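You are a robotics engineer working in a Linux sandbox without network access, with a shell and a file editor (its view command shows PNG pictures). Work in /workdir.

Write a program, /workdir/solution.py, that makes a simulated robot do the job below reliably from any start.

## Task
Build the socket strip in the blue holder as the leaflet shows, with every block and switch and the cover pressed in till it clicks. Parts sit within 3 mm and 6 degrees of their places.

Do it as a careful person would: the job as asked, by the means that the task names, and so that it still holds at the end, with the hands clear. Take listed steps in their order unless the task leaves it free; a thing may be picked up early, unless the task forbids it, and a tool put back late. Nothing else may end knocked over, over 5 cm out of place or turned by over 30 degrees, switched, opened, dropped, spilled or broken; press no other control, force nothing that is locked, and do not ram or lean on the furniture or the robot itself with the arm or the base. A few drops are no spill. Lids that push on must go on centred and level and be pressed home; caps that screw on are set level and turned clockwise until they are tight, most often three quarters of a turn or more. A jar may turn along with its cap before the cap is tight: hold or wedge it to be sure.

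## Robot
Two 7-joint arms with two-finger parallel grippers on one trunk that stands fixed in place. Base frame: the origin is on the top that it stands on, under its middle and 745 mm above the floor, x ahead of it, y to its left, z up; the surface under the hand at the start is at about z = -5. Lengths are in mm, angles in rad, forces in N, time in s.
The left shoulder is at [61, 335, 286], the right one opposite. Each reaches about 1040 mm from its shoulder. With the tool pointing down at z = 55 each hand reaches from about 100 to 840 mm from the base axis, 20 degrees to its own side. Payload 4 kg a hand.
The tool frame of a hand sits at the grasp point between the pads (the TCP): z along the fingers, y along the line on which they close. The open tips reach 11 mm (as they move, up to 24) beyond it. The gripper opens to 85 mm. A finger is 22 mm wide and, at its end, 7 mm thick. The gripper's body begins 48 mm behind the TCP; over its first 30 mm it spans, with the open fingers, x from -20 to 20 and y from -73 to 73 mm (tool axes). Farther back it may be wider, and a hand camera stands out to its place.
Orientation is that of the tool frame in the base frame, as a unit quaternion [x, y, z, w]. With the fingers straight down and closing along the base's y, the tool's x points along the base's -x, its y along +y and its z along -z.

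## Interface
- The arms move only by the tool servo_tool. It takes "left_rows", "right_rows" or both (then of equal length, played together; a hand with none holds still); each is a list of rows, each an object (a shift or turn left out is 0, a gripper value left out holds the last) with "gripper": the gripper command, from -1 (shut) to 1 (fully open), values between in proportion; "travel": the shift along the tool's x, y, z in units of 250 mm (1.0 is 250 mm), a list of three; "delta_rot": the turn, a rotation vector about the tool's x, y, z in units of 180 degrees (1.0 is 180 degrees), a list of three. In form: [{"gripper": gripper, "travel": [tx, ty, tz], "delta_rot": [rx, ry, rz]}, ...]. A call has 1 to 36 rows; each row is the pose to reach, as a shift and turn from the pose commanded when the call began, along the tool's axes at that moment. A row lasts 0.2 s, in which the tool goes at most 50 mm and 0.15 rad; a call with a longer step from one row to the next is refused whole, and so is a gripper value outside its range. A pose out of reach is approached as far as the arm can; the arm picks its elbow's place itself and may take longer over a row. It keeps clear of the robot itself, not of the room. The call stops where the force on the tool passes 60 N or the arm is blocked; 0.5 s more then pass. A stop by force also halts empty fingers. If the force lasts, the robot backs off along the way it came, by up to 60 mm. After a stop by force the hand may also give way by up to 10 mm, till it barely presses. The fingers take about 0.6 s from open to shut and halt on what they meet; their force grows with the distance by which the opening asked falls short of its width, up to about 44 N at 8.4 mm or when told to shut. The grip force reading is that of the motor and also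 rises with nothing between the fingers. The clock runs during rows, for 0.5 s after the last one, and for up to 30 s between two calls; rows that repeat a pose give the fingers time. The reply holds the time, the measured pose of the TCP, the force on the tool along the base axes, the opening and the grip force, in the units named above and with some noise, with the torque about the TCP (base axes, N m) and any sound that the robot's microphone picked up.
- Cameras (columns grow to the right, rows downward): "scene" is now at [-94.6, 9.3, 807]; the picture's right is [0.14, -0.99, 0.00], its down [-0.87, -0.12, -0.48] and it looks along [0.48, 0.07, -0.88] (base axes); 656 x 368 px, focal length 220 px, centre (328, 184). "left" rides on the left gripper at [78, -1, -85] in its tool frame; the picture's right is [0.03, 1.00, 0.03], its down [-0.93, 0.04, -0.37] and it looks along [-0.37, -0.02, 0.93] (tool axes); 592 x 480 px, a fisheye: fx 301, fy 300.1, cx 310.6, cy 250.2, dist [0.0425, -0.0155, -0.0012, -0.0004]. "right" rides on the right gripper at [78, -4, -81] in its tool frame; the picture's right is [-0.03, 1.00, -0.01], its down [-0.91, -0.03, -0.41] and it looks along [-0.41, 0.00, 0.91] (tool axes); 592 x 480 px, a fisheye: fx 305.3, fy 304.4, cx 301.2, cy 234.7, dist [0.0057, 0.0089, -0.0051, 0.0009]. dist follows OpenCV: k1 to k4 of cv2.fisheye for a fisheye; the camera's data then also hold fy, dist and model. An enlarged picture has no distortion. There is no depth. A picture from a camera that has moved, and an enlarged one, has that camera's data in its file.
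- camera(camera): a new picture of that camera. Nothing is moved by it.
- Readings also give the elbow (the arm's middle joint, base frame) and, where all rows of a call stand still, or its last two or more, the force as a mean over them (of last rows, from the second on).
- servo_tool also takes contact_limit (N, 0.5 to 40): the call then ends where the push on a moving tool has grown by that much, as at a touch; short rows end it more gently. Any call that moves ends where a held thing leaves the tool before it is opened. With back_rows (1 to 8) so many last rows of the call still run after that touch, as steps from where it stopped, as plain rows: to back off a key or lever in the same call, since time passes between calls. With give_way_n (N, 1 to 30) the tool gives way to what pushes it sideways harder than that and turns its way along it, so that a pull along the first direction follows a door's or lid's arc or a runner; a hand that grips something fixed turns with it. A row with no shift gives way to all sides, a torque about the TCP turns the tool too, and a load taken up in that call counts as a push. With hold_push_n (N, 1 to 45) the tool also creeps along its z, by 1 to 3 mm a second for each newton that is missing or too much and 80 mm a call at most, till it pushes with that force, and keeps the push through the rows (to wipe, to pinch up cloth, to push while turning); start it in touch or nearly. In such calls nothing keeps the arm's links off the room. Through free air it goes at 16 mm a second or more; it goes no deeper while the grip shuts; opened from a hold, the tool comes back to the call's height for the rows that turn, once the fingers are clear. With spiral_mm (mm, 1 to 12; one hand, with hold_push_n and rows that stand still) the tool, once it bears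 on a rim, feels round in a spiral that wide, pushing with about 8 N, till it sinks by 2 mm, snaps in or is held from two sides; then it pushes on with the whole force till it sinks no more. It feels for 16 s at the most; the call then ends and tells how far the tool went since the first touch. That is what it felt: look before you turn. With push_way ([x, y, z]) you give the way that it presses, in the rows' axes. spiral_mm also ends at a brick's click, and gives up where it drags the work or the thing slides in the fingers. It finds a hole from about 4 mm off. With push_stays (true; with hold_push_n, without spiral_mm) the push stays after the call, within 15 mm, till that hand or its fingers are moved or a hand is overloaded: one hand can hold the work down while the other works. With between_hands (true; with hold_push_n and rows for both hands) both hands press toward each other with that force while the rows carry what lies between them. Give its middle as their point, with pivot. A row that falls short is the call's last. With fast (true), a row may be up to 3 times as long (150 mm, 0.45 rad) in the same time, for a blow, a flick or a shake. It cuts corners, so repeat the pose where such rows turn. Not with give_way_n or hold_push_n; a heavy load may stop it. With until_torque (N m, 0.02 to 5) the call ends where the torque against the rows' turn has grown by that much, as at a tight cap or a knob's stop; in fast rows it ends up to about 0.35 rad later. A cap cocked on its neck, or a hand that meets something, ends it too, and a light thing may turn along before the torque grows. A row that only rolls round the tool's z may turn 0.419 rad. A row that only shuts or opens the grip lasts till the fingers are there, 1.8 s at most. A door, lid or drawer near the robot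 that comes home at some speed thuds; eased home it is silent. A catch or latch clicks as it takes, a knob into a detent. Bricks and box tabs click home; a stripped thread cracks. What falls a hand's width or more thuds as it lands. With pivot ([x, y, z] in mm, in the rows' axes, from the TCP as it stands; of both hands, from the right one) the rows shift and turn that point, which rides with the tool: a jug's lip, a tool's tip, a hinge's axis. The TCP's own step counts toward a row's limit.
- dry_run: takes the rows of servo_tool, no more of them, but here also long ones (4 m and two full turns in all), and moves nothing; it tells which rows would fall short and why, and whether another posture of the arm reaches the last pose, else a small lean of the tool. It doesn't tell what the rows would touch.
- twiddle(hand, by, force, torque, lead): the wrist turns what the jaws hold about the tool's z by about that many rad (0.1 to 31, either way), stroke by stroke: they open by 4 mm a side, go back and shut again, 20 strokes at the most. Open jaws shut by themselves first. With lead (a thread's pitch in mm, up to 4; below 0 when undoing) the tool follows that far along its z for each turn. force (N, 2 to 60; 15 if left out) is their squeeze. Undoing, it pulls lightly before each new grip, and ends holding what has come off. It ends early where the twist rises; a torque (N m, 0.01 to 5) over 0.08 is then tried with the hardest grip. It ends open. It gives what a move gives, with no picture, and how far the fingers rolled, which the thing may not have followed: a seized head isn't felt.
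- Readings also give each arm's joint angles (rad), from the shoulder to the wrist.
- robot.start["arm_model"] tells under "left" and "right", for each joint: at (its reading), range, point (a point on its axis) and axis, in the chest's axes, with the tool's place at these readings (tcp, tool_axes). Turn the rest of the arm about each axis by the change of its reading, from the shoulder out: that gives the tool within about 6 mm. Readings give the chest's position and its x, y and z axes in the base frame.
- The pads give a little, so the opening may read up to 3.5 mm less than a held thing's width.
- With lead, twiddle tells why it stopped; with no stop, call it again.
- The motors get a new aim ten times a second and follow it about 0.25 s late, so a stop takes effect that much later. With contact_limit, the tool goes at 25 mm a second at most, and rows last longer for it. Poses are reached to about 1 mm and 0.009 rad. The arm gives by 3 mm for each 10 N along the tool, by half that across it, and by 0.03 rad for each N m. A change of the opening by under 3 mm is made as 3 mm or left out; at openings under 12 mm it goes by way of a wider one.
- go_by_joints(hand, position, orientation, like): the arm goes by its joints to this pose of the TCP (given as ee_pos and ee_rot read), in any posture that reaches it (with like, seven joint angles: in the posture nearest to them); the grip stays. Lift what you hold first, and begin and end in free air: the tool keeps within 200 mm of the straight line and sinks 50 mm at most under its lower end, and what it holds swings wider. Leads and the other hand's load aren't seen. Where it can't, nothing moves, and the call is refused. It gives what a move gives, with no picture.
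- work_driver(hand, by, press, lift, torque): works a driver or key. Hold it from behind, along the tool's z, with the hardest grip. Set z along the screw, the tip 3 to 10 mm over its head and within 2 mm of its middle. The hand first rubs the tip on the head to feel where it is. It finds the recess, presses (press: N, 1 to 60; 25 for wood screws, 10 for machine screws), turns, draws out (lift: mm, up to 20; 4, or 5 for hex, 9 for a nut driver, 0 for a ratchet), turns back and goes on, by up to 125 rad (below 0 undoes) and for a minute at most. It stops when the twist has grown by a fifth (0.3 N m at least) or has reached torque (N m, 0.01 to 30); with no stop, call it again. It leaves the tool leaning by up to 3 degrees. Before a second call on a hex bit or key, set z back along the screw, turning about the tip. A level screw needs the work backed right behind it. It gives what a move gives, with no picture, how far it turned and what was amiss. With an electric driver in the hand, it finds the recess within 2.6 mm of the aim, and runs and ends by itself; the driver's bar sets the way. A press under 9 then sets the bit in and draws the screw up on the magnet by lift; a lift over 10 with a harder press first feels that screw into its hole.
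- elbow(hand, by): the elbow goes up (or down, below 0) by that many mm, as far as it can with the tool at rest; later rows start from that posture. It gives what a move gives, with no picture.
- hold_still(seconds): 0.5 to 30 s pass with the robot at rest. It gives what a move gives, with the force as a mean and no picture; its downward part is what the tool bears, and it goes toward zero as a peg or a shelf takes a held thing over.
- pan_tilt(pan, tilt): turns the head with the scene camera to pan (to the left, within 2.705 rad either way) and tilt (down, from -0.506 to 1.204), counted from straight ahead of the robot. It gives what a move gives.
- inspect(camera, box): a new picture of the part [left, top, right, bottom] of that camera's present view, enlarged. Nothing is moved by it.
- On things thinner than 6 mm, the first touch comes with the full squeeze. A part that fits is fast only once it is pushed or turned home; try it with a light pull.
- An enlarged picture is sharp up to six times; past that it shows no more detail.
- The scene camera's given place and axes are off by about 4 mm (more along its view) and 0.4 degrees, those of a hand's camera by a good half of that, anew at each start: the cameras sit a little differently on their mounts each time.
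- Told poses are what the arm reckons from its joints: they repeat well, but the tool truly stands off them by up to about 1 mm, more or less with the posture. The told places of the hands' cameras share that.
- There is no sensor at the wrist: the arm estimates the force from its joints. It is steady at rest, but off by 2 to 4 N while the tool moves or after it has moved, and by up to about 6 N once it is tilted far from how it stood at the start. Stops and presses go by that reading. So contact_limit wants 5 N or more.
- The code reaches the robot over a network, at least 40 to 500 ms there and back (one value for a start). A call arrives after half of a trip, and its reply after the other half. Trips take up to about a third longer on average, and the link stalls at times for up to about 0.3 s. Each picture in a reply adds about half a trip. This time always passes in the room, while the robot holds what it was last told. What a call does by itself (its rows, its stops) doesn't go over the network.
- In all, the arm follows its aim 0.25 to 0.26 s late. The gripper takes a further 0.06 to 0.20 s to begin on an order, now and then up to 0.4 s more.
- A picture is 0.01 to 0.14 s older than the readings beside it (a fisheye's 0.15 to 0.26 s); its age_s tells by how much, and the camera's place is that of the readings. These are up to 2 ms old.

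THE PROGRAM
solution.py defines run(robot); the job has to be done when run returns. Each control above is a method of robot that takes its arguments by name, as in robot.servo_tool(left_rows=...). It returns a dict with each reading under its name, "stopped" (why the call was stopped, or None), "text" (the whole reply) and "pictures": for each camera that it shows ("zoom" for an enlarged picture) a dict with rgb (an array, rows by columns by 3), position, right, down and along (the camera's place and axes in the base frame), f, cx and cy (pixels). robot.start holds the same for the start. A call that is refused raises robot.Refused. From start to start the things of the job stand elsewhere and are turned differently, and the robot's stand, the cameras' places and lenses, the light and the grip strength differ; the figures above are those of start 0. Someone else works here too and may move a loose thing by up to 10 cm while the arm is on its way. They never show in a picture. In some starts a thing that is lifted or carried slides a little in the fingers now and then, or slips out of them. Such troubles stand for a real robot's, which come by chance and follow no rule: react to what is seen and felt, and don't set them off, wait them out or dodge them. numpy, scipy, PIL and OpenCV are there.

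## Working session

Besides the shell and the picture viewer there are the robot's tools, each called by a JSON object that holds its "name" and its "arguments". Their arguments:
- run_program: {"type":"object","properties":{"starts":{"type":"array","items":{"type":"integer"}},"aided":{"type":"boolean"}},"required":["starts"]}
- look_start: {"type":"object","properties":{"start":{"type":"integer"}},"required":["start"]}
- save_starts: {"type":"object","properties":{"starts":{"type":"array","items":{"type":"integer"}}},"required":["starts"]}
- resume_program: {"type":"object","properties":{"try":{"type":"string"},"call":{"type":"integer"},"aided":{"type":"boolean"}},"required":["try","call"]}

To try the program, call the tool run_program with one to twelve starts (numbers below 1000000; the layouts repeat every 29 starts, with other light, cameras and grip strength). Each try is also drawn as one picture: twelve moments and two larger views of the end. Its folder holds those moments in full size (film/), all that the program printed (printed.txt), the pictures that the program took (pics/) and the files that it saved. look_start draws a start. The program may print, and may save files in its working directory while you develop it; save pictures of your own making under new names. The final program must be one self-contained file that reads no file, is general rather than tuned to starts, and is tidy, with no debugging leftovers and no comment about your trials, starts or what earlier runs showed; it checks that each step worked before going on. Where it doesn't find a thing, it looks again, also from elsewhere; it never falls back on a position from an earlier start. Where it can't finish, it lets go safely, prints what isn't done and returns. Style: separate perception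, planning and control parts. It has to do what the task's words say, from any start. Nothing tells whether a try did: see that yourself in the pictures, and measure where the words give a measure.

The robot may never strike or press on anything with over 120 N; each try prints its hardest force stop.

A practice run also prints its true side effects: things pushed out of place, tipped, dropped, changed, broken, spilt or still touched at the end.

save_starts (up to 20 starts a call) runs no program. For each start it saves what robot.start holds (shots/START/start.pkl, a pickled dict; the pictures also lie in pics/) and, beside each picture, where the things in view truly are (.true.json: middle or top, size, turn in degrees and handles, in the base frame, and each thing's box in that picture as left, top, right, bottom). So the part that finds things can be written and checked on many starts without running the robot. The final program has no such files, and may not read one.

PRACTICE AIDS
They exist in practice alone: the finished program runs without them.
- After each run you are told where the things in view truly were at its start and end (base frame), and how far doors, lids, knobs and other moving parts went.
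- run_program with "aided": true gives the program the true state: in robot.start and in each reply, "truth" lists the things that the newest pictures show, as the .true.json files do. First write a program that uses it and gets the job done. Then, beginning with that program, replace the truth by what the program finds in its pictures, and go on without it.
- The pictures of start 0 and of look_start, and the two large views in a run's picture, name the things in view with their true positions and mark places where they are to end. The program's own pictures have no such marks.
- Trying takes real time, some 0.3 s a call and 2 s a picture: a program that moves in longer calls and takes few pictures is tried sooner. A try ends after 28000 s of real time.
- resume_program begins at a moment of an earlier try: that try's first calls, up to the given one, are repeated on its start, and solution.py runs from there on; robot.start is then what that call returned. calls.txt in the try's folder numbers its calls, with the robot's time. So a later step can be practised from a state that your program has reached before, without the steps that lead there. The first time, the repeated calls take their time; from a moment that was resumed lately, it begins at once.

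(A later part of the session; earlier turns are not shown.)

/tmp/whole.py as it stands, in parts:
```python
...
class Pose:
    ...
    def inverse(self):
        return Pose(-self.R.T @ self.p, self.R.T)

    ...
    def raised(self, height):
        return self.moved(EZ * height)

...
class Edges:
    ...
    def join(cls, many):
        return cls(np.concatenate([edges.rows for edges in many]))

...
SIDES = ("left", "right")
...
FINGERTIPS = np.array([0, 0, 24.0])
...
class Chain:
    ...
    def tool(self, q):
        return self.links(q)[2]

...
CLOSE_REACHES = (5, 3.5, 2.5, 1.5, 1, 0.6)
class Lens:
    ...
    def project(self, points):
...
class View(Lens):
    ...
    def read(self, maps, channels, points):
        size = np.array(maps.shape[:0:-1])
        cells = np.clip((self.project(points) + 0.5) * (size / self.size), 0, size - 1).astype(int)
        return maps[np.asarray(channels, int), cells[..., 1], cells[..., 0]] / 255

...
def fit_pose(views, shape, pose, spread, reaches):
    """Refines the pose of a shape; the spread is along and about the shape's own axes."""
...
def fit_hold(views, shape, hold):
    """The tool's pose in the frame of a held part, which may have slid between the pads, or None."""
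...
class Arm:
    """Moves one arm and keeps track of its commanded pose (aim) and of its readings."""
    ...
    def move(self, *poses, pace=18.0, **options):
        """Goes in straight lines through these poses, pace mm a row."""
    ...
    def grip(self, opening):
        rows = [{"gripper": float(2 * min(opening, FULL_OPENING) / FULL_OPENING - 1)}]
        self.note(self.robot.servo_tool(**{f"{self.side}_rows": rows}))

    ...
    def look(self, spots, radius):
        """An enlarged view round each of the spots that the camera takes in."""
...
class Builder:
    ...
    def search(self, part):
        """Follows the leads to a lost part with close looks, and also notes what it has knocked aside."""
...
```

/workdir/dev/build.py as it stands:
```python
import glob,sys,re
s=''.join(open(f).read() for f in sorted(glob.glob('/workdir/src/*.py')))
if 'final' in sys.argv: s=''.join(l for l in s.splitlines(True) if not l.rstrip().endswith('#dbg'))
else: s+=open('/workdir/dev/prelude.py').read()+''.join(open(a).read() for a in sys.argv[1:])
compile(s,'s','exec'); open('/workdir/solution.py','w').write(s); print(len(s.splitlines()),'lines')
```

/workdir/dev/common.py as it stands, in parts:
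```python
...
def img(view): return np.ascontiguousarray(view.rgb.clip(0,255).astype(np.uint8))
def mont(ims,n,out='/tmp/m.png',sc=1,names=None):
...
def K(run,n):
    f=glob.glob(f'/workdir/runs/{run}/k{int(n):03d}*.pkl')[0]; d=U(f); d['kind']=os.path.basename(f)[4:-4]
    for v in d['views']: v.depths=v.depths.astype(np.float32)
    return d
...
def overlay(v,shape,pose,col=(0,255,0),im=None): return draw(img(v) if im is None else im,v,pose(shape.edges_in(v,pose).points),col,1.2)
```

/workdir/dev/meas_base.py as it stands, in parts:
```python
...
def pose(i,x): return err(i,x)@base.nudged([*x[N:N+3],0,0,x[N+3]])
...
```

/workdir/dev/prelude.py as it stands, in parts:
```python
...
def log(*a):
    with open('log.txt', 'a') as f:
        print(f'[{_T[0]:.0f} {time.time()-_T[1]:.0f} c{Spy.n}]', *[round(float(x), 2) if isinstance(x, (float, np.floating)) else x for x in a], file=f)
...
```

```bash
cd /workdir && cat > /tmp/t.py <<'E'
exec(open('/workdir/dev/common.py').read())
ims=[];n=[]
for k in (36,37,43):
    d=K('029_start66',k); e=d['extra']; V=d['views']
    if d['kind']=='base': shape,pose=e[:2]; pose=fit_pose(V,shape,pose,(2,2,0,0,0,.003),CLOSE_REACHES[1:])[0]; print(pose.p)
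    if d['kind']=='hold': shape,h=e; pose=V[0].tool@(fit_hold(V,shape,h) or h).inverse()
    for v in V:
        ims.append(overlay(v,shape,pose) if k<40 else img(v)); n.append(k)
d=K('029_start66',39)
for v in d['views'][:3]:
    u,w=v.project(np.array([236,350,20.])).astype(int); ims.append(cv2.resize(img(v)[w-100:w+100,u-100:u+100],(592,592),interpolation=cv2.INTER_CUBIC)); n.append(39)
mont(ims,3,sc=.9,names=n)
E
python /tmp/t.py; cat src/20_kit.py | sed -n 1,182p
```

```text
hold [(0.85, [-0.1, 0.3, -0.1], 0.2), (0.74, [0.3, 0.4, -0.7], 0.0)]
[227.51 257.07  12.16]
# ======================================================================
# Models: the kit (nominal sizes in mm; its true scale is measured)
# ======================================================================

SWITCH_COLOURS = ("red", "yellow", "green", "blue")
POCKETS = ("mains", "fuse", "breaker", "lamp") + ("switch", "outlet") * 4 + ("charger",)
FOOTPRINTS = {"mains": (22, 30), "fuse": (12, 28), "breaker": (18, 18), "lamp": (12, 12),
              "switch": (15, 24), "outlet": (38, 32), "charger": (20, 24)}
BODY_PAINTS = {"mains": "black", "fuse": "brown", "breaker": "grey", "lamp": "orange",
               "switch": "black", "outlet": "cream", "charger": "purple"}
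KEY_PAINTS = {**BODY_PAINTS, "breaker": "red", "outlet": "white"}
KNOBS = {"breaker": (5, 5, 2.7), "switch": (6.5, 10.9, 2.7)}
BLOCK_TOP, CHAMFER, POCKET_WALL = 17.0, 1.1, 4.6
RAIL_HALF, COVER_HALF, RACK_HALF = (130, 1, 10), (182.8, 29.1, 16.5), (144.8, 34.1, 6.1)
DECK_HALF, HOLDER_HALF = (179.7, 26.05), (204.7, 40.8)
SLOT_Y, RACK_SLOT_Y, RACK_RAIL_Z = 22.2, 17.1, 7.5

# Heights in the base's frame, whose origin is the middle of its deck.
RIM_Z, FLOOR_Z, LIP_Z, HOLDER_Z, TABLE_Z = 1.41, -10.4, -10.4, -9.06, -18.3

LEAFLET_HALF_WIDTH, LEAFLET_HEIGHT, LEAFLET_LEAN = 213.5, 302.0, np.radians(30)
LEAFLET_SWITCH_SPOTS = [(45, y, 0) for y in (-95, -118, -141.5, -165)]

# Hue (degrees) with its tolerance, range of saturation, range of brightness against the table's.
PAINTS = {"red": (357, 13, 0.3, 1, 0.5, 9), "yellow": (54, 10, 0.35, 1, 0.6, 9),
          "green": (137, 18, 0.3, 1, 0.4, 9), "blue": (222, 18, 0.3, 1, 0.4, 9),
          "purple": (265, 13, 0.25, 1, 0.4, 9), "orange": (20, 13, 0.33, 1, 0.9, 9),
          "brown": (11, 17, 0.18, 1, 0.25, 1.2), "wood": (32, 13, 0.3, 1, 0.5, 9),
          "brass": (50, 12, 0.6, 1, 0.1, 9),
          "cream": (52, 30, 0.09, 0.4, 0.6, 9), "black": (0, 180, 0, 0.25, 0, 0.65),
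          "grey": (0, 180, 0, 0.13, 0.55, 1.8), "white": (0, 180, 0, 0.24, 1.2, 9)}


class Shape:
    """What a thing looks like (edges, marks, dabs of paint) and the room it takes (solids, body first).

    A dab is a point, the normal of its face and the name of a paint."""

    def __init__(self, solids, edges, dabs=(), marks=(), scale=1.0):
        self.nominal = solids, edges, dabs, marks
        self.solids = [box.scaled(scale) for box in solids]
        self.body, self.half = self.solids[0], self.solids[0].half
        self.long = self.half[0] > 40
        self.marks = Edges.join([Edges(), *marks]).placed(Pose(), scale)
        self.edges = Edges.join([*edges, *marks]).placed(Pose(), scale)
        self.dabs = np.array([[*np.multiply(point, scale), *normal, list(PAINTS).index(paint)]
                              for point, normal, paint in dabs]).reshape(-1, 7)

    def at_scale(self, scale):
        return Shape(*self.nominal, scale)

    def spots(self):
        """The places to look at: the middle of a block, and several along a long thing."""
        return np.outer((-1, -0.45, 0.45, 1) if self.long else [0], EX * self.half[0])

    def offsets(self):
        """How far from its middle a hand may take or press the thing."""
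        return (0, 30, -30, 60, -60, 90, -90) if self.long else (0,)

    def in_sight(self, view, pose, points):
        seen, eye = view.shows(pose(points)), pose.local(view.camera.p)
        for box in self.solids:
            seen &= ~box.grown(-np.minimum(CHAMFER, box.half / 2)).hides(eye, points)
        return seen

    def edges_in(self, view, pose, edges=None):
        edges = self.edges if edges is None else edges
        return edges[edges.facing(pose.local(view.camera.p)) & self.in_sight(view, pose, edges.points)]

    def dabs_in(self, view, pose):
        points, normals = self.dabs[:, :3], self.dabs[:, 3:6]
        facing = (unit(pose.local(view.camera.p) - points) * normals).sum(1) > 0.25
        return self.dabs[facing & self.in_sight(view, pose, points)]


def pocket_middles():
    pitches = np.array([FOOTPRINTS[kind][0] + POCKET_WALL for kind in POCKETS])
    return np.cumsum(pitches) - pitches / 2 - pitches.sum() / 2


def pocket_outlines(z, margin):
    return [Edges.rectangle((x, 0, z), np.array(FOOTPRINTS[kind]) / 2 + margin, 3, bright=1)
            for x, kind in zip(pocket_middles(), POCKETS)]


def upright_edges(half, step):
    return [Edges.line(np.multiply(half, (x, y, -1)), np.multiply(half, (x, y, 1)), step, (EX * x, EY * y))
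            for x, y in product((1, -1), repeat=2)]


def rocker_edges():
    """The outline of a switch's rocker, which dips in its middle."""
    edges = [Edges.rim(BLOCK_TOP, (5.6, 10), 2, (0, 0))]
    for x, y in product((1, -1), repeat=2):
        corner = (5.6 * x, 10 * y, BLOCK_TOP + 2.4)
        edges += [Edges.line(corner, (5.6 * x, 0, BLOCK_TOP + 1.4), 2, (EZ, EX * x)),
                  Edges.line(corner, (0, *corner[1:]), 2, (EZ, EY * y))]
    return edges


def block_marks(kind, half):
    """The details that tell a block's top from its foot."""
    top = EZ * BLOCK_TOP
    marks = {
        "mains": [Edges.circle(top + EY * y, radius, bright) for y in (4.4, -4.4)
                  for radius, bright in ((5.3, 1), (1.4, -1))],
        "fuse": [Edges.rectangle(top, (0.75, 8), 1.5, bright=1)],
        "breaker": [Edges.circle(top + EZ * 2.6, 4.9, raised=True)],
        "lamp": [Edges.circle(top + EZ * 1.3, 3.7, raised=True)],
        "switch": [Edges.rim(4, half[:2], 3, (0, 0))],
        "outlet": [Edges.circle(top + EY * y, 2.6, bright=1) for y in (9.9, -9.9)],
        "charger": [Edges.rectangle(top + EX * x, (1.6, 4.5), 1.5, bright=1) for x in (4.2, -4.2)],
    }[kind]
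    contact = Edges.rectangle((0, 0, 0), (3, 5.5), 1.5)
    return marks + [contact.placed(Pose((0, side * half[1], -3.5), turn(-EX * side * QUARTER)))
                    for side in (1, -1) if kind != "lamp"]


def block_dabs(kind, colour, half):
    dabs = []
    for axis, side in product(range(3), (1, -1)):
        normal = np.eye(3)[axis] * side
        for a, b in product((-0.55, 0.55), repeat=2):
            point = np.insert([a, b], axis, side) * half
            paint = "white" if kind == "outlet" and normal[2] > 0 else BODY_PAINTS[kind]
            dabs.append((point, normal, colour if colour and point[2] > 4 else paint))
        if kind == "breaker":
            dabs += [(EZ * (BLOCK_TOP + 1.7) + normal * (3, 3, 1), normal, "red")] * 3
    return dabs


def block_shape(kind, colour):
    half = np.array([*np.divide(FOOTPRINTS[kind], 2), BLOCK_TOP])
    edges = upright_edges(half - EZ * CHAMFER, 2)
    for end in (-1, 1):
        edges += [Edges.rim(end * (BLOCK_TOP - CHAMFER), half[:2], 2, (0, end * QUARTER / 2)),
                  Edges.rim(end * BLOCK_TOP, half[:2] - CHAMFER, 2, (end * QUARTER / 2, end * QUARTER))]
    if kind == "switch":
        edges[-1:] = rocker_edges()
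    solids = [Box(Pose(), half)] + ([Box(Pose(EZ * BLOCK_TOP), KNOBS[kind])] if kind in KNOBS else [])
    return Shape(solids, edges, block_dabs(kind, colour, half), block_marks(kind, half))


def base_shape():
    edges = pocket_outlines(0.3, 0.35) + pocket_outlines(RIM_Z, 1.45)
    edges += [Edges.rectangle(EZ * 0, DECK_HALF, 4, bright=-1), Edges.rectangle(EZ * HOLDER_Z, HOLDER_HALF, 2)]
    edges += [Edges.rectangle((0, y, -0.9), (130.7, 1.35), 6, bright=1) for y in (SLOT_Y, -SLOT_Y)]
    dabs = [(point, EZ, "blue") for point in Edges.rectangle(EZ * HOLDER_Z, (198, 36.5), 25).points]
    solids = [Box(Pose(EZ * (TABLE_Z + top) / 2), (*half, (top - TABLE_Z) / 2))
              for half, top in ((DECK_HALF, 0), (HOLDER_HALF, HOLDER_Z))]
    return Shape(solids, edges, dabs)


def assembly_shape(members):
    """Several shapes, each with its pose, as one."""
    return Shape([box.placed(pose) for shape, pose in members for box in shape.solids],
                 [shape.edges.placed(pose) for shape, pose in members])


def cover_shape():
    *half, top = COVER_HALF
    edges = [Edges.rectangle(EZ * top, half, 3, bright=-1), Edges.rim(-top, half, 6, (0, -QUARTER))]
    dabs = [((x, y, top), EZ, "white") for x, y in product(pocket_middles(), (23, -23))]
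    dabs += [((x, 0, top), EZ, "black") for x in pocket_middles()]
    return Shape([Box(Pose(), COVER_HALF)], edges, dabs, pocket_outlines(top, 0.7))


def rail_shape():
    *half, top = RAIL_HALF
    ends = [Edges.line((x, -0.7, top), (x, 0.7, top), 0.2) for x in (half[0], -half[0])]
    edges = [Edges.rim(top, half, 4, (0, QUARTER)), *upright_edges(RAIL_HALF, 2), *ends]
    dabs = [((x, side, z), EY * side, "brass") for x, side, z in product(np.linspace(-124, 124, 9), (1, -1), (7, -5))]
    return Shape([Box(Pose(), RAIL_HALF)], edges, dabs)


def rack_shape():
    *half, top = RACK_HALF
    dabs = [((x, y, top), EZ, "wood") for x, y in product(np.linspace(-138, 138, 12), (28, -28))]
    edges = [Edges.rectangle(EZ * top, half, 4), Edges.rim(-top, half, 4, (0, -QUARTER))]
    return Shape([Box(Pose(), RACK_HALF)], edges, dabs)
```

View /tmp/m.png

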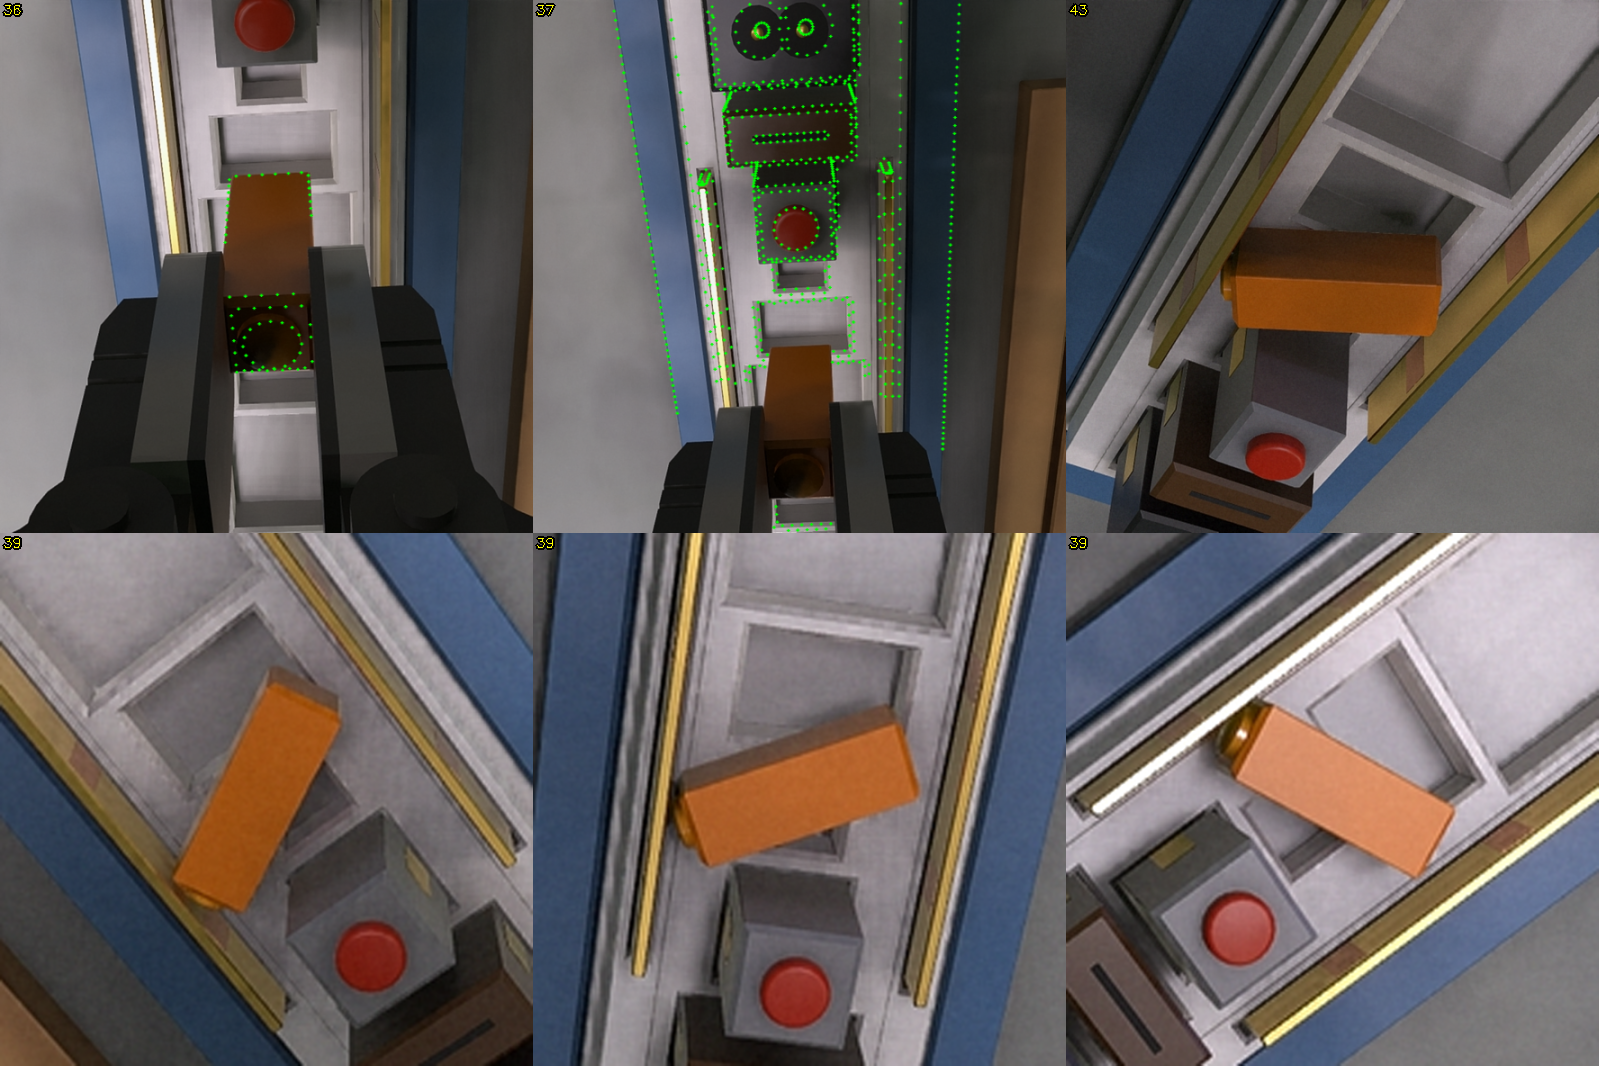

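```bash
cd /workdir && cat src/60_arm.py; cat > dev/inserts.py <<'E'
import re,glob,sys,numpy as np,collections
R=collections.defaultdict(list)
for f in sorted(sum([glob.glob(f'/workdir/runs/{b}_*/log.txt') for b in sys.argv[1:]],[])):
    part=None
    for l in open(f):
        m=re.search(r'\] route (\D+) [\d.]+ \d+ \[\((.*?)\), \((.*?)\)',l)
        if m: part=m[1].split()[-1]; g=m[3].replace("'",'').split(', ')
        m=re.search(r'insert (\S+) (\S+) \[(.*)\]',l)
        if m:
            d=[float(x) for x in m[3].split()]; rim,h=float(m[1]),float(m[2])
            R[part].append((round(d[2]-h,1),round(rim-d[2],1),round(np.hypot(*d[:2]),1),g[0]+g[1],f.split('/')[-2][-2:]))
for p,r in R.items():
    r.sort(reverse=True); print(p,len(r),'median short',r[len(r)//2][0],'min depth',min(x[1] for x in r),'|',' '.join(f'{a}/{b}/{c}{d}@{e}' for a,b,c,d,e in r[:7]))
E
python dev/inserts.py 029
```

```text
# ======================================================================
# Control: one arm
# ======================================================================

TOUCH_FORCE, MOST_HELD_PUSH = 10.0, 45.0
LIGHT_PRESS, FAIR_PRESS, FIRM_PRESS = 16, 24, 52
PRESS_STAGES = (8, 12, 16, 20, 24, 28, 33, 39, 45, 52)
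GIVE_PER_NEWTON, MOST_GIVE = 0.3, 45.0


class Setback(Exception):
    """A step did not work out."""


class Arm:
    """Moves one arm and keeps track of its commanded pose (aim) and of its readings."""

    def __init__(self, robot, side):
        self.robot, self.side, self.chain = robot, side, Chain(side)
        self.clicked = self.calibrated = False
        self.note(robot.start)
        self.aim = self.tool
        self.optics = robot.camera(camera=side)["pictures"][side]
        self.mount = self.told_mount = self.tool.inverse() @ Lens.told_pose(self.optics)

    def note(self, reply):
        position, rotation, joints, opening = (
            reply[f"{self.side}_{name}"] for name in ("ee_pos", "ee_rot", "joint angles", "width"))
        self.tool = Pose(position, Rotation.from_quat(rotation).as_matrix())
        self.q, self.opening = np.array(joints) * self.chain.signs, np.clip(opening, 0, FULL_OPENING + 0.5)
        self.force = reply[f"{self.side}_wrist_force"]  #dbg
        self.clicked |= any(sound in str(reply.get("heard")) for sound in ("snap", "click"))

    def play(self, poses, **options):
        """Runs one row to each pose."""
        for first in range(0, len(poses), 36):
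            batch = poses[first:first + 36]
            steps = [self.aim.inverse() @ pose for pose in batch]
            rows = [{"travel": (step.p / 250).tolist(), "delta_rot": (rotvec_of(step.R) / np.pi).tolist()}
                    for step in steps]
            reply = self.robot.servo_tool(**{f"{self.side}_rows": rows}, **options)
            self.conclude(reply, batch[-1])

    def conclude(self, reply, aim):
        self.note(reply)
        self.aim = aim
        if reply["stopped"] or "out of reach" in reply["text"]:
            self.aim = self.tool
            raise Setback(f"the {self.side} arm fell short: {reply['stopped'] or 'out of reach'}")

    def move(self, *poses, pace=18.0, **options):
        """Goes in straight lines through these poses, pace mm a row."""
        rows = []
        for a, b in zip((self.aim, *poses), poses):
            distance, angle = a.gap(b)
            steps = int(max(distance / pace, angle / 0.08)) + 1
            rows += [a.towards(b, (k + 1) / steps) for k in range(steps)]
        self.play(rows, **options)

    def feel(self, pose):
        """Goes to a pose slowly; a touch on the way is a setback."""
        self.move(pose, pace=5.0, contact_limit=TOUCH_FORCE)

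    def settle(self):
        """Takes out what the arm misses its aim by."""
        pose = self.aim
        for _ in range(3):
            if np.greater(self.tool.gap(pose), (0.5, 0.004)).any():
                self.aim = pose.towards(self.tool, 0.8)
                self.play([pose, pose])

    def push(self, most):
        """Presses straight down, harder and harder up to a force or till it clicks, and tells how low the tool got.

        The arm bends aside under load, which would wedge a block, so each stage takes that out; the last one rocks."""
        self.clicked, spot = False, self.aim(FINGERTIPS)
        with suppress(Setback):
            for force in PRESS_STAGES:
                if self.clicked or force > most:
                    break
                aim = self.aim.moved((spot - self.tool(FINGERTIPS)) * (0.8, 0.8, 0))
                if force > MOST_HELD_PUSH:
                    aim = aim.raised((MOST_HELD_PUSH - force) * GIVE_PER_NEWTON)
                    self.play([aim] * 3 + [aim.moved(way(3 * EX)) for way in yaws(30)] + [aim] * 2)
                else:
                    self.play([aim] * 5, hold_push_n=force, push_way=(-aim.R[2]).tolist())
                log('push', force, self.tool.p, self.force, self.clicked, np.degrees(self.tool.gap(self.aim)[1]))  #dbg
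        self.aim = lowest = self.tool
        with suppress(Setback):
            self.move(lowest.raised(MOST_GIVE), pace=8.0)
        self.aim = self.tool
        return lowest

    def grope(self):
        """Feels round with what the hand holds till that sinks into a hole."""
        with suppress(Setback):
            self.play([self.aim] * 2, hold_push_n=12.0, spiral_mm=4.5, push_way=(-self.aim.R[2]).tolist())
        self.aim = self.tool

    def travel(self, q, splits=2):
        """Goes into a posture by the joints, in shorter stages where the robot refuses the whole way."""
        pose = self.chain.tool(q)
        try:
            self.conclude(self.robot.go_by_joints(hand=self.side, position=pose.p.tolist(),
                                                  orientation=Rotation.from_matrix(pose.R).as_quat().tolist(),
                                                  like=(q * self.chain.signs).tolist()), pose)
        except self.robot.Refused:
            log('refusal', self.side, self.q, q, self.tool.p, pose.p)  #dbg
            if not splits:
                return self.move(pose)
            self.travel((self.q + q) / 2, splits - 1)
            self.travel(q, splits - 1)

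    def grip(self, opening):
        rows = [{"gripper": float(2 * min(opening, FULL_OPENING) / FULL_OPENING - 1)}]
        self.note(self.robot.servo_tool(**{f"{self.side}_rows": rows}))

    def is_empty(self):
        return self.opening < 0.9

    def holds(self, width):
        return not self.is_empty() and width - 3.5 < self.opening < width + 1.5

    def picture(self, box):
        self.note(self.robot.hold_still(seconds=0.5))
        picture = self.robot.inspect(camera=self.side, box=[int(edge) for edge in box])["pictures"]["zoom"]
        self.tool = Lens.told_pose(picture) @ self.told_mount.inverse()
        fingers = [finger.grown(0.7).placed(self.tool) for finger in finger_boxes(self.opening)]
        return View(picture, self.side, self.tool, self.mount).block([*fingers, *self.chain.stand(self.q), *MAST])

    def look(self, spots, radius):
        """An enlarged view round each of the spots that the camera takes in."""
        lens, views = Lens(self.optics, self.tool @ self.mount), []
        for spot in spots:
            if lens.within(lens.project(spot), 10):
                half = np.clip(lens.f[0] * radius / np.linalg.norm(spot - lens.camera.p), 50, 150)
                middle = np.clip(lens.project(spot), half, lens.size - half)
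                views.append(self.picture([*(middle - half), *(middle + half)]))
        return views

    def calibrate(self):
        """Corrects the camera's place on the hand by its view of the open fingers."""
        self.grip(FULL_OPENING)
        pixels = Lens(self.optics, self.mount).project(pad_edges(FULL_OPENING).points * [1.5, 1.15, 1.3])
        error, share = camera_error(self.picture([*pixels.min(0) - 5, *pixels.max(0) + 5]), self.opening)
        log('cal', self.side, error, share)  #dbg
        if share > 0.5:
            self.mount, self.calibrated = self.mount.nudged(error), True


rail 22 median short 0.4 min depth 4.3 | 5.7/4.3/0.4l0@65 4.0/6.0/0.1l20@60 3.0/7.0/0.4l10@65 2.9/7.1/0.4l10@61 2.7/7.4/0.5l10@67 1.7/8.3/0.6l0@69 1.2/8.8/1.1l10@60
mains 11 median short 3.3 min depth 1.9 | 5.1/1.9/0.1r0@69 3.8/3.2/0.4l0@59 3.5/3.5/0.2l0@58 3.4/3.6/0.4r20@62 3.3/3.7/0.6l0@68 3.3/3.7/0.3l20@64 3.1/3.9/0.4l0@61
fuse 11 median short 2.3 min depth 2.0 | 5.0/2.0/0.5r10@67 4.3/2.7/0.8r10@66 3.7/3.3/0.7r27@64 2.7/3.8/0.6l0@59 2.4/3.1/0.2l0@61 2.3/3.2/0.3l0@68 2.3/3.2/0.1r0@65
breaker 11 median short 2.6 min depth 3.4 | 3.6/3.4/0.3r10@66 3.4/3.6/0.3r0@67 3.0/4.0/0.2r0@65 2.9/4.2/0.2l0@61 2.9/4.1/0.7l10@59 2.6/4.3/0.1r20@64 2.5/4.5/0.3l0@58
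lamp 11 median short 1.7 min depth 2.5 | 3.1/3.9/0.2r27@58 2.9/4.1/0.6r10@67 2.9/4.1/0.2r10@62 2.5/2.5/0.9r0@66 1.9/4.1/0.4l0@60 1.7/5.3/0.3l20@65 1.7/5.3/0.2l20@69
outlet 40 median short 3.1 min depth 2.7 | 4.3/2.7/0.5r0@61 4.3/2.7/0.1r0@60 4.1/2.9/0.3r27@64 3.8/3.2/0.7l0@67 3.7/3.3/0.4r10@64 3.6/3.4/0.4r0@59 3.6/3.4/0.4l10@67
switch 37 median short 1.9 min depth 0.5 | 3.0/0.5/0.3r0@58 2.9/4.1/0.4r0@62 2.9/4.1/0.3r0@67 2.8/3.7/0.1r0@59 2.6/4.4/0.2l0@60 2.6/1.9/0.1l10@58 2.5/4.5/0.4l20@59
charger 9 median short 2.5 min depth 3.4 | 3.6/3.4/0.8r0@67 3.3/3.7/0.2l10@58 3.0/4.0/0.6r0@59 2.8/4.2/0.7l10@64 2.5/4.5/0.5r0@65 2.1/4.9/0.1l0@61 1.8/5.2/0.7l0@62
cover 9 median short 0.2 min depth 1.3 | 6.7/1.3/0.5l27@64 0.5/7.5/0.5r0@69 0.4/7.6/0.7r20@59 0.3/7.7/0.6l10@58 0.2/7.8/0.5r0@65 -0.2/8.2/0.2l10@68 -0.4/8.3/0.3l20@62
```

```bash
cd /workdir && sed -n 452,466p runs/029_start66/calls.txt | cut -c1-250; cat dev/exp_press.py | head -30; cat src/50_space.py
```

```text
452 873.0 s inspect
453 874.4 s hold_still
454 874.5 s inspect
455 875.8 s servo_tool
456 878.0 s servo_tool
457 879.1 s servo_tool
458 880.2 s servo_tool
459 881.4 s servo_tool
460 882.9 s servo_tool
461 884.4 s servo_tool
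462 885.8 s servo_tool
463 889.9 s go_by_joints
464 895.5 s go_by_joints
465 900.2 s go_by_joints
466 901.3 s servo_tool

def run(robot):
    side = min(SIDES, key=lambda s: robot.start[f'{s}_ee_pos'][2])
    arm = Arm(robot, side); t0 = arm.tool
    note = arm.note
    def show(r):
        note(r)
        t = min(r['truth'], key=lambda t: np.linalg.norm(np.array(t['centre'])[:2] - t0(FINGERTIPS)[:2]))
        print((arm.tool(FINGERTIPS) - t0(FINGERTIPS)).round(1), r[f'{side}_wrist_force'], t['name'][:6], t['centre'], t['tilt'], r.get('heard'), r['stopped'], r['text'][:200])
    arm.note = show; show(robot.start)
    arm.grope()
# ======================================================================
# Planning: free space and ways through it
# ======================================================================

CARRY_HEIGHT, CLOSING_IN = 95.0, 35.0
SIGHT_LINE = unit((-0.25, 0, 1))


class Space:
    """The room that one arm has among solids, clutter and its own stand."""

    def __init__(self, chain, solids, clutter, table_z):
        self.chain, self.clutter, self.table_z = chain, clutter, table_z
        self.origins = np.array([box.pose.p for box in solids])[:, None]
        self.axes = np.array([box.pose.R for box in solids])
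        self.halves = np.array([box.half for box in solids])[:, None]
        self.radii = np.array([box.radius for box in solids])[:, None]

    def to_solids(self, points, which=slice(None)):
        d = np.abs((points - self.origins[which]) @ self.axes[which]) - self.halves[which]
        return np.linalg.norm(np.maximum(d, 0), axis=-1) + np.minimum(d.max(-1), 0) - self.radii[which]

    def gaps(self, points, which=slice(None)):
        return np.minimum(self.to_solids(points, which).min(0, initial=np.inf), self.clutter.distance(points))

    def room(self, balls):
        """The least gap between these balls and anything else; gaps over 30 mm are not told apart."""
        points, radii = balls[:, :3], balls[:, 3]
        middle = points.mean(0, keepdims=True)
        near = self.to_solids(middle)[:, 0] < (np.linalg.norm(points - middle, axis=1) + radii).max() + 30
        return min((self.gaps(points, near) - radii).min(), 30.0)

    def clearance(self, q, opening, load=None):
        """The least gap round the hand, the forearm and a load (points in the tool's frame)."""
        elbow, wrist, tool = self.chain.links(q)
        hand = hand_balls(round(opening))
        if load is not None:
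            hand = np.concatenate([as_balls(load, 0), hand])
        hand = np.column_stack([tool(hand[:, :3]), hand[:, 3]])
        if (hand[:, 2] - hand[:, 3]).min() < self.table_z + 1.5:
            return -1.0
        arm = as_balls(np.concatenate([np.linspace(wrist, elbow, 6), [(elbow + self.chain.shoulder) / 2]]), 55)
        own = min((box.distance(hand[:, :3]) - hand[:, 3]).min() for box in self.chain.stand(q))
        slim = hand[:, 3] < 10
        return min(own, self.room(hand[slim]), self.room(np.concatenate([hand[~slim], arm])))

    def descent(self, tool, bend, opening, least):
        """The least clearance on the way down to a tool pose; -1 if under least or out of reach."""
        poses = (tool, overhead(tool, self.table_z), tool.towards(poised(tool), 0.5), poised(tool), tool.raised(-10))
        postures = [self.chain.posture(pose, bend) for pose in poses]
        if any(q is None for q in postures) or np.abs(postures[0] - postures[1]).max() > 0.9:
            return -1.0
        gaps = []
        for q in postures[:-1]:
            gaps.append(self.clearance(q, opening))
            if gaps[-1] < least:
                return -1.0
        return min(gaps)

    def way(self, start, goal, opening, load=None):
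        """Postures that lead from start to goal with the joints turning evenly in between, or None."""
        a, b = (self.chain.tool(q)(FINGERTIPS) for q in (start, goal))
        least = min(8.0, *(self.clearance(q, opening, load) - 1 for q in (start, goal)))

        def is_free(stops, rise=260):
            postures = [q for here, there in zip(stops, stops[1:])
                        for q in np.linspace(here, there, int(stride(here, there) / 25) + 2)[1:]]
            heights = [self.chain.tool(q)(FINGERTIPS)[2] for q in postures]
            return min(a[2], b[2]) - 15 < min(heights) and max(heights) < max(a[2], b[2]) + rise + 30 and all(
                self.clearance(q, opening, load) > least for q in postures[::5] + postures)

        aside = unit(np.cross(EZ, b - a + 1e-3))
        for rise, bulge, legs in product((0, 60, 150, 260), (0, 90, -90, 200, -200), (1, 2, 4, 7)):
            shares = (1 - np.cos(np.linspace(0, np.pi, legs + 1))) / 2 if rise else np.linspace(0, 1, legs + 1)
            stops = [self.chain.with_tips_at(start + (goal - start) * share,
                                             a + (b - a) * share + EZ * rise + aside * bulge * np.sin(np.pi * share))
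                     for share in shares[1:-1]] + [goal]
            if (legs > 1 or not (rise or bulge)) and is_free([start] + stops, rise):
                return stops
        return self.winding_way(start, goal, is_free)

    def winding_way(self, start, goal, is_free):
        """Grows random branches from both ends till two of them meet."""
        random, trees = np.random.default_rng(0), ([[start]], [[goal]])
        for turn_of in (0, 1) * 600:
            target = random.uniform(JOINT_LOW, JOINT_HIGH) * (1, 1, 0, 1, 1, 1, 1)
            branch = min(trees[turn_of], key=lambda branch: stride(branch[-1], target))
            tips = self.chain.tool(branch[-1])(FINGERTIPS) + random.normal(40 * EZ, 60)
            q = self.chain.with_tips_at(branch[-1] + np.clip(target - branch[-1], -1, 1) * random.random(7), tips)
            if is_free([branch[-1], q]):
                trees[turn_of].append(branch + [q])
                out, back = (min(tree, key=lambda branch: stride(branch[-1], q)) for tree in trees)
                if is_free([out[-1], back[-1]]):
                    stops = out + back[::-1]
                    for k in range(len(stops) - 2, 0, -1):
                        if is_free([stops[k - 1], stops[k + 1]]):
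                            del stops[k]
                    return stops[1:]
        return None


def stride(start, goal):
    """About how far the parts of an arm go between two postures."""
    return np.abs(goal - start) @ JOINT_LEVERS


def lifted(tool, table_z):
    """A tool pose raised to the height at which things are carried."""
    return tool.raised(max(0.0, table_z + CARRY_HEIGHT - tool(FINGERTIPS)[2]))


def poised(tool):
    """Where the hand stands before it closes in on a tool pose along the plane of its pads."""
    way = EZ - tool.R[:, 1] * tool.R[2, 1]
    return tool.moved(way * CLOSING_IN / way[2])


def overhead(tool, table_z):
    """Where the way down to a tool pose begins."""
    return lifted(poised(tool), table_z)


def sights_round(direction, bearings, elevations, distances):
    """Offsets of an eye round a direction, with angles in degrees."""
    return [turn(EZ * (heading(direction) + bearing)) @ turn(-EY * elevation) @ EX * distance
            for bearing, elevation, distance in product(np.radians(bearings), np.radians(elevations), distances)]


def viewpoint(mount, eye, target, yaw=0.0):
    """The tool pose from which the hand's camera looks from eye at target, past the fingers."""
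    upright = turn(EZ * yaw) @ FINGERS_DOWN
    R = swing(upright @ SIGHT_LINE, unit(np.subtract(target, eye))) @ upright
    return Pose(eye - R @ mount.p, R)
```

```bash
cd /workdir && cat > dev/exp_rel.py <<'E'

def run(robot):
    side = min(SIDES, key=lambda s: robot.start[f'{s}_ee_pos'][2])
    arm = Arm(robot, side); t0 = arm.tool
    note = arm.note
    def show(r):
        note(r)
        t = [t for t in r['truth'] if 'lamp' in t['name']]
        print((arm.tool(FINGERTIPS) - t0(FINGERTIPS)).round(1), r[f'{side}_wrist_force'], arm.opening, [(x['centre'], x.get('tilt')) for x in t], r.get('heard'), r['stopped'])
    arm.note = show; show(robot.start)
    arm.move(arm.aim.raised(-8), pace=2.0)
    arm.look([arm.tool(FINGERTIPS)], 30)
    arm.grip(21.3)
    arm.look([arm.tool(FINGERTIPS)], 30)
    arm.move(arm.aim.raised(60))
    arm.look([t0(FINGERTIPS)], 30)
E
python dev/build.py dev/exp_rel.py
```

```text
2242 lines
```

{"name": "resume_program", "arguments": {"try": "029_start66", "call": 459, "aided": true}}

```text
start 66: the program ran to its end; ended at 890 s after 10 calls; force stops 0; side effects: none; picture: runs/030_start66/film.png
truly, at the start (base frame, mm): brass contact rail middle [299.0, 250.0, 7.0], turned -94.0 degrees; brass contact rail middle [331.0, 248.0, 7.0], turned -94.0 degrees; mains connector middle [157.0, -152.0, 4.0], turned 134.0 degrees; fuse carrier middle [80.0, -106.0, 0.0], turned -34.0 degrees; overload breaker middle [195.0, -43.0, 3.0], turned 21.0 degrees; pilot lamp middle [204.0, 34.0, 0.0], turned -23.0 degrees; red rocker switch middle [487.0, -170.0, 1.0], turned 26.0 degrees; outlet block middle [214.0, 492.0, 10.0], turned -115.0 degrees; yellow rocker switch middle [124.0, -250.0, 1.0],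 turned -94.0 degrees; outlet block middle [356.0, 10.0, 10.0], turned 55.0 degrees; green rocker switch middle [104.0, 48.0, 1.0], turned 101.0 degrees; outlet block middle [283.0, -14.0, 10.0], turned 178.0 degrees; blue rocker switch middle [310.0, -92.0, 1.0], turned 11.0 degrees; outlet block middle [284.0, -163.0, 10.0], turned 113.0 degrees; charger block middle [354.0, -190.0, 3.0], turned -123.0 degrees; socket strip cover middle [420.0, 235.0, 10.0], turned -98.0 degrees
truly, at the end (base frame, mm): brass contact rail middle [249.0, 254.0, 11.0], turned -94.0 degrees; brass contact rail middle [207.0, 257.0, 11.0], turned -94.0 degrees; mains connector middle [239.0, 411.0, 18.0], turned -94.0 degrees; fuse carrier middle [238.0, 391.0, 17.0], turned 86.0 degrees; overload breaker middle [237.0, 372.0, 19.0], turned 86.0 degrees; pilot lamp middle [235.0, 354.0, 27.0], turned 86.0 degrees; red rocker switch middle [487.0, -170.0, 1.0], turned 26.0 degrees; outlet block middle [214.0, 492.0, 10.0], turned -115.0 degrees; yellow rocker switch middle [124.0, -250.0, 1.0], turned -94.0 degrees; outlet block middle [356.0, 10.0, 10.0], turned 55.0 degrees; green rocker switch middle [104.0, 48.0, 1.0], turned 101.0 degrees; outlet block middle [283.0, -14.0, 10.0], turned 178.0 degrees; blue rocker switch middle [310.0, -92.0, 1.0], turned 11.0 degrees; outlet block middle [284.0, -163.0, 10.0], turned 113.0 degrees; charger block middle [354.0, -190.0, 3.0], turned -123.0 degrees; socket strip cover middle [420.0, 235.0, 10.0], turned -98.0 degrees
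[0. 0. 0.] [2.4, 0.1, -0.4] 11.2 [([235.0, 355.0, 31.0], 1)] None None
[ 0.2 -0.2 -5.3] [2.7, -0.5, 4.3] 11.2 [([235.0, 354.0, 25.0], 2)] None None
[ 0.2 -0.2 -5.3] [2.7, -0.7, 4.2] 11.2 [([235.0, 354.0, 25.0], 2)] None None
[ 0.5  0.  -7.4] [3.7, -0.6, 1.2] 21.2 [([235.0, 354.0, 27.0], 3)] None None
[ 0.5  0.1 -7.3] [3.6, -0.6, 1.3] 21.2 [([235.0, 354.0, 27.0], 3)] None None
[ 1.1  0.4 52.9] [3.0, 1.6, -1.6] 21.2 [([235.0, 354.0, 27.0], 3)] None None
[ 1.   0.3 52.6] [3.2, 1.5, -0.7] 21.2 [([235.0, 354.0, 27.0], 3)] None None
```

```bash
cd /workdir && sed -n 466,474p runs/029_start66/calls.txt; cat > dev/exp_rel.py <<'E'

def run(robot):
    side = min(SIDES, key=lambda s: robot.start[f'{s}_ee_pos'][2])
    arm = Arm(robot, side); t0 = arm.tool
    note = arm.note
    def show(r):
        note(r)
        t = [t for t in r['truth'] if 'lamp' in t['name']]
        print((arm.tool(FINGERTIPS)).round(1), r[f'{side}_wrist_force'], arm.opening, [(x['centre'], x.get('tilt')) for x in t], r.get('heard'), r['stopped'])
    arm.note = show; show(robot.start)
    arm.look([arm.tool(FINGERTIPS)], 30)
    for k in range(5):
        arm.move(arm.aim.raised(-1.5), pace=2.0)
    arm.look([arm.tool(FINGERTIPS)], 30)
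E
python dev/build.py dev/exp_rel.py
```

```text
466 901.3 s servo_tool
467 902.4 s servo_tool
468 904.7 s servo_tool
469 905.7 s servo_tool
470 906.8 s servo_tool
471 907.9 s servo_tool
472 909.6 s servo_tool
473 911.2 s servo_tool
474 912.9 s servo_tool
2240 lines
```

{"name": "resume_program", "arguments": {"try": "029_start66", "call": 471, "aided": true}}

```text
start 66: the program ran to its end; ended at 915 s after 10 calls; force stops 0; side effects: the hand isn't clear of ps breaker2; picture: runs/031_start66/film.png
truly, at the start (base frame, mm): brass contact rail middle [299.0, 250.0, 7.0], turned -94.0 degrees; brass contact rail middle [331.0, 248.0, 7.0], turned -94.0 degrees; mains connector middle [157.0, -152.0, 4.0], turned 134.0 degrees; fuse carrier middle [80.0, -106.0, 0.0], turned -34.0 degrees; overload breaker middle [195.0, -43.0, 3.0], turned 21.0 degrees; pilot lamp middle [204.0, 34.0, 0.0], turned -23.0 degrees; red rocker switch middle [487.0, -170.0, 1.0], turned 26.0 degrees; outlet block middle [214.0, 492.0, 10.0], turned -115.0 degrees; yellow rocker switch middle [124.0, -250.0, 1.0], turned -94.0 degrees; outlet block middle [356.0, 10.0, 10.0], turned 55.0 degrees; green rocker switch middle [104.0, 48.0, 1.0], turned 101.0 degrees; outlet block middle [283.0, -14.0, 10.0], turned 178.0 degrees; blue rocker switch middle [310.0, -92.0, 1.0], turned 11.0 degrees; outlet block middle [284.0, -163.0, 10.0], turned 113.0 degrees; charger block middle [354.0, -190.0, 3.0], turned -123.0 degrees; socket strip cover middle [420.0, 235.0, 10.0], turned -98.0 degrees
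truly, at the end (base frame, mm): brass contact rail middle [249.0, 254.0, 11.0], turned -94.0 degrees; brass contact rail middle [207.0, 257.0, 11.0], turned -94.0 degrees; mains connector middle [239.0, 411.0, 18.0], turned -94.0 degrees; fuse carrier middle [238.0, 391.0, 17.0], turned 86.0 degrees; overload breaker middle [236.0, 372.0, 19.0], turned 86.0 degrees; pilot lamp middle [236.0, 349.0, 17.0], turned 110.0 degrees; red rocker switch middle [487.0, -170.0, 1.0], turned 26.0 degrees; outlet block middle [214.0, 492.0, 10.0], turned -115.0 degrees; yellow rocker switch middle [124.0, -250.0, 1.0], turned -94.0 degrees; outlet block middle [356.0, 10.0, 10.0], turned 55.0 degrees; green rocker switch middle [104.0, 48.0, 1.0], turned 101.0 degrees; outlet block middle [283.0, -14.0, 10.0], turned 178.0 degrees; blue rocker switch middle [310.0, -92.0, 1.0], turned 11.0 degrees; outlet block middle [284.0, -163.0, 10.0], turned 113.0 degrees; charger block middle [354.0, -190.0, 3.0], turned -123.0 degrees; socket strip cover middle [420.0, 235.0, 10.0], turned -98.0 degrees
[223.1 355.5  48.4] [1.0, 1.1, -1.6] 0.0 [([236.0, 349.0, 17.0], 90)] None None
[223.1 355.5  48.4] [1.1, 1.2, -1.7] 0.0 [([236.0, 349.0, 17.0], 90)] None None
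[223.1 355.5  47.4] [0.9, 1.7, -1.1] 0.0 [([236.0, 349.0, 17.0], 90)] None None
[223.5 355.6  46.4] [0.6, 1.4, -0.8] 0.0 [([236.0, 349.0, 17.0], 90)] None None
[223.1 355.8  44.3] [0.1, 0.6, -0.5] 0.0 [([236.0, 349.0, 17.0], 90)] None None
[223.7 355.7  42.5] [0.2, 1.1, 0.6] 0.0 [([236.0, 349.0, 17.0], 90)] None None
[223.7 355.6  41.5] [-0.2, 1.5, 0.7] 0.0 [([236.0, 349.0, 17.0], 90)] None None
[223.8 355.6  41.6] [-0.2, 1.4, 0.7] 0.0 [([236.0, 349.0, 17.0], 90)] None None
```

```bash
cd /workdir && cat > dev/exp_rel.py <<'E'

def run(robot):
    side = min(SIDES, key=lambda s: robot.start[f'{s}_ee_pos'][2])
    arm = Arm(robot, side); t0 = arm.tool
    note = arm.note
    def show(r):
        note(r)
        t = [t for t in r['truth'] if 'lamp' in t['name']]
        print(r['time'], (arm.tool(FINGERTIPS) - t0(FINGERTIPS)).round(1), r[f'{side}_wrist_force'], arm.opening, [(x['centre'], x.get('tilt')) for x in t], r.get('heard'), r['stopped'])
    arm.note = show
    arm.move(arm.aim.raised(-8), pace=2.0)
    arm.grip(21.3)
    arm.move(arm.aim.raised(60))
    for k in range(8): arm.note(robot.hold_still(seconds=4))
    arm.look([t0(FINGERTIPS)], 30)
E
python dev/build.py dev/exp_rel.py
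```

```text
2241 lines
```

{"name": "resume_program", "arguments": {"try": "029_start66", "call": 459, "aided": true}}

```text
start 66: the program ran to its end; ended at 925 s after 14 calls; force stops 0; side effects: none; picture: runs/032_start66/film.png
truly, at the start (base frame, mm): brass contact rail middle [299.0, 250.0, 7.0], turned -94.0 degrees; brass contact rail middle [331.0, 248.0, 7.0], turned -94.0 degrees; mains connector middle [157.0, -152.0, 4.0], turned 134.0 degrees; fuse carrier middle [80.0, -106.0, 0.0], turned -34.0 degrees; overload breaker middle [195.0, -43.0, 3.0], turned 21.0 degrees; pilot lamp middle [204.0, 34.0, 0.0], turned -23.0 degrees; red rocker switch middle [487.0, -170.0, 1.0], turned 26.0 degrees; outlet block middle [214.0, 492.0, 10.0], turned -115.0 degrees; yellow rocker switch middle [124.0, -250.0, 1.0], turned -94.0 degrees; outlet block middle [356.0, 10.0, 10.0], turned 55.0 degrees; green rocker switch middle [104.0, 48.0, 1.0], turned 101.0 degrees; outlet block middle [283.0, -14.0, 10.0], turned 178.0 degrees; blue rocker switch middle [310.0, -92.0, 1.0], turned 11.0 degrees; outlet block middle [284.0, -163.0, 10.0], turned 113.0 degrees; charger block middle [354.0, -190.0, 3.0], turned -123.0 degrees; socket strip cover middle [420.0, 235.0, 10.0], turned -98.0 degrees
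truly, at the end (base frame, mm): brass contact rail middle [249.0, 254.0, 11.0], turned -94.0 degrees; brass contact rail middle [207.0, 257.0, 11.0], turned -94.0 degrees; mains connector middle [239.0, 411.0, 18.0], turned -94.0 degrees; fuse carrier middle [238.0, 391.0, 17.0], turned 86.0 degrees; overload breaker middle [237.0, 372.0, 19.0], turned 86.0 degrees; pilot lamp middle [235.0, 355.0, 27.0], turned 86.0 degrees; red rocker switch middle [487.0, -170.0, 1.0], turned 26.0 degrees; outlet block middle [214.0, 492.0, 10.0], turned -115.0 degrees; yellow rocker switch middle [124.0, -250.0, 1.0], turned -94.0 degrees; outlet block middle [356.0, 10.0, 10.0], turned 55.0 degrees; green rocker switch middle [104.0, 48.0, 1.0], turned 101.0 degrees; outlet block middle [283.0, -14.0, 10.0], turned 178.0 degrees; blue rocker switch middle [310.0, -92.0, 1.0], turned 11.0 degrees; charger block middle [354.0, -190.0, 3.0], turned -123.0 degrees; socket strip cover middle [420.0, 235.0, 10.0], turned -98.0 degrees; socket strip base middle [228.0, 256.0, 4.0], turned -94.0 degrees
883.3 [ 0.2  0.1 -5.2] [1.2, -0.6, 4.2] 11.2 [([235.0, 354.0, 26.0], 3)] None None
884.4 [ 0.4  0.1 -7.7] [1.8, 0.5, 0.1] 21.2 [([235.0, 355.0, 27.0], 3)] None None
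885.9 [ 0.6 -0.4 52.1] [2.0, -0.3, 0.6] 21.2 [([235.0, 355.0, 27.0], 3)] None None
890.5 [ 0.7 -0.2 52.3] [1.9, -0.2, 1.0] 21.2 [([235.0, 355.0, 27.0], 3)] None None
895.2 [ 0.7 -0.2 52.3] [2.0, -0.2, 1.0] 21.2 [([235.0, 355.0, 27.0], 3)] None None
899.9 [ 0.7 -0.2 52.3] [1.9, -0.1, 1.0] 21.2 [([235.0, 355.0, 27.0], 3)] None None
904.5 [ 0.7 -0.2 52.3] [2.0, -0.4, 1.0] 21.2 [([235.0, 355.0, 27.0], 3)] None None
909.2 [ 0.7 -0.2 52.3] [2.0, -0.2, 0.9] 21.2 [([235.0, 355.0, 27.0], 3)] None None
913.9 [ 0.7 -0.2 52.3] [1.9, -0.3, 1.0] 21.2 [([235.0, 355.0, 27.0], 3)] None None
918.6 [ 0.7 -0.2 52.3] [2.2, -0.3, 1.0] 21.2 [([235.0, 355.0, 27.0], 3)] None None
923.2 [ 0.7 -0.2 52.3] [1.9, -0.3, 1.0] 21.2 [([235.0, 355.0, 27.0], 3)] None None
924.4 [ 0.7 -0.2 52.3] [2.0, -0.2, 1.1] 21.2 [([235.0, 355.0, 27.0], 3)] None None
```

```bash
cd /workdir && cat > dev/exp_rel.py <<'E'

def run(robot):
    r = robot.start
    print(r['time'], r['left_ee_pos'], r['right_ee_pos'], [(x['centre'], x.get('tilt')) for x in r['truth'] if 'lamp' in x['name']], r.get('heard'))
E
python dev/build.py dev/exp_rel.py
```

```text
2230 lines
```

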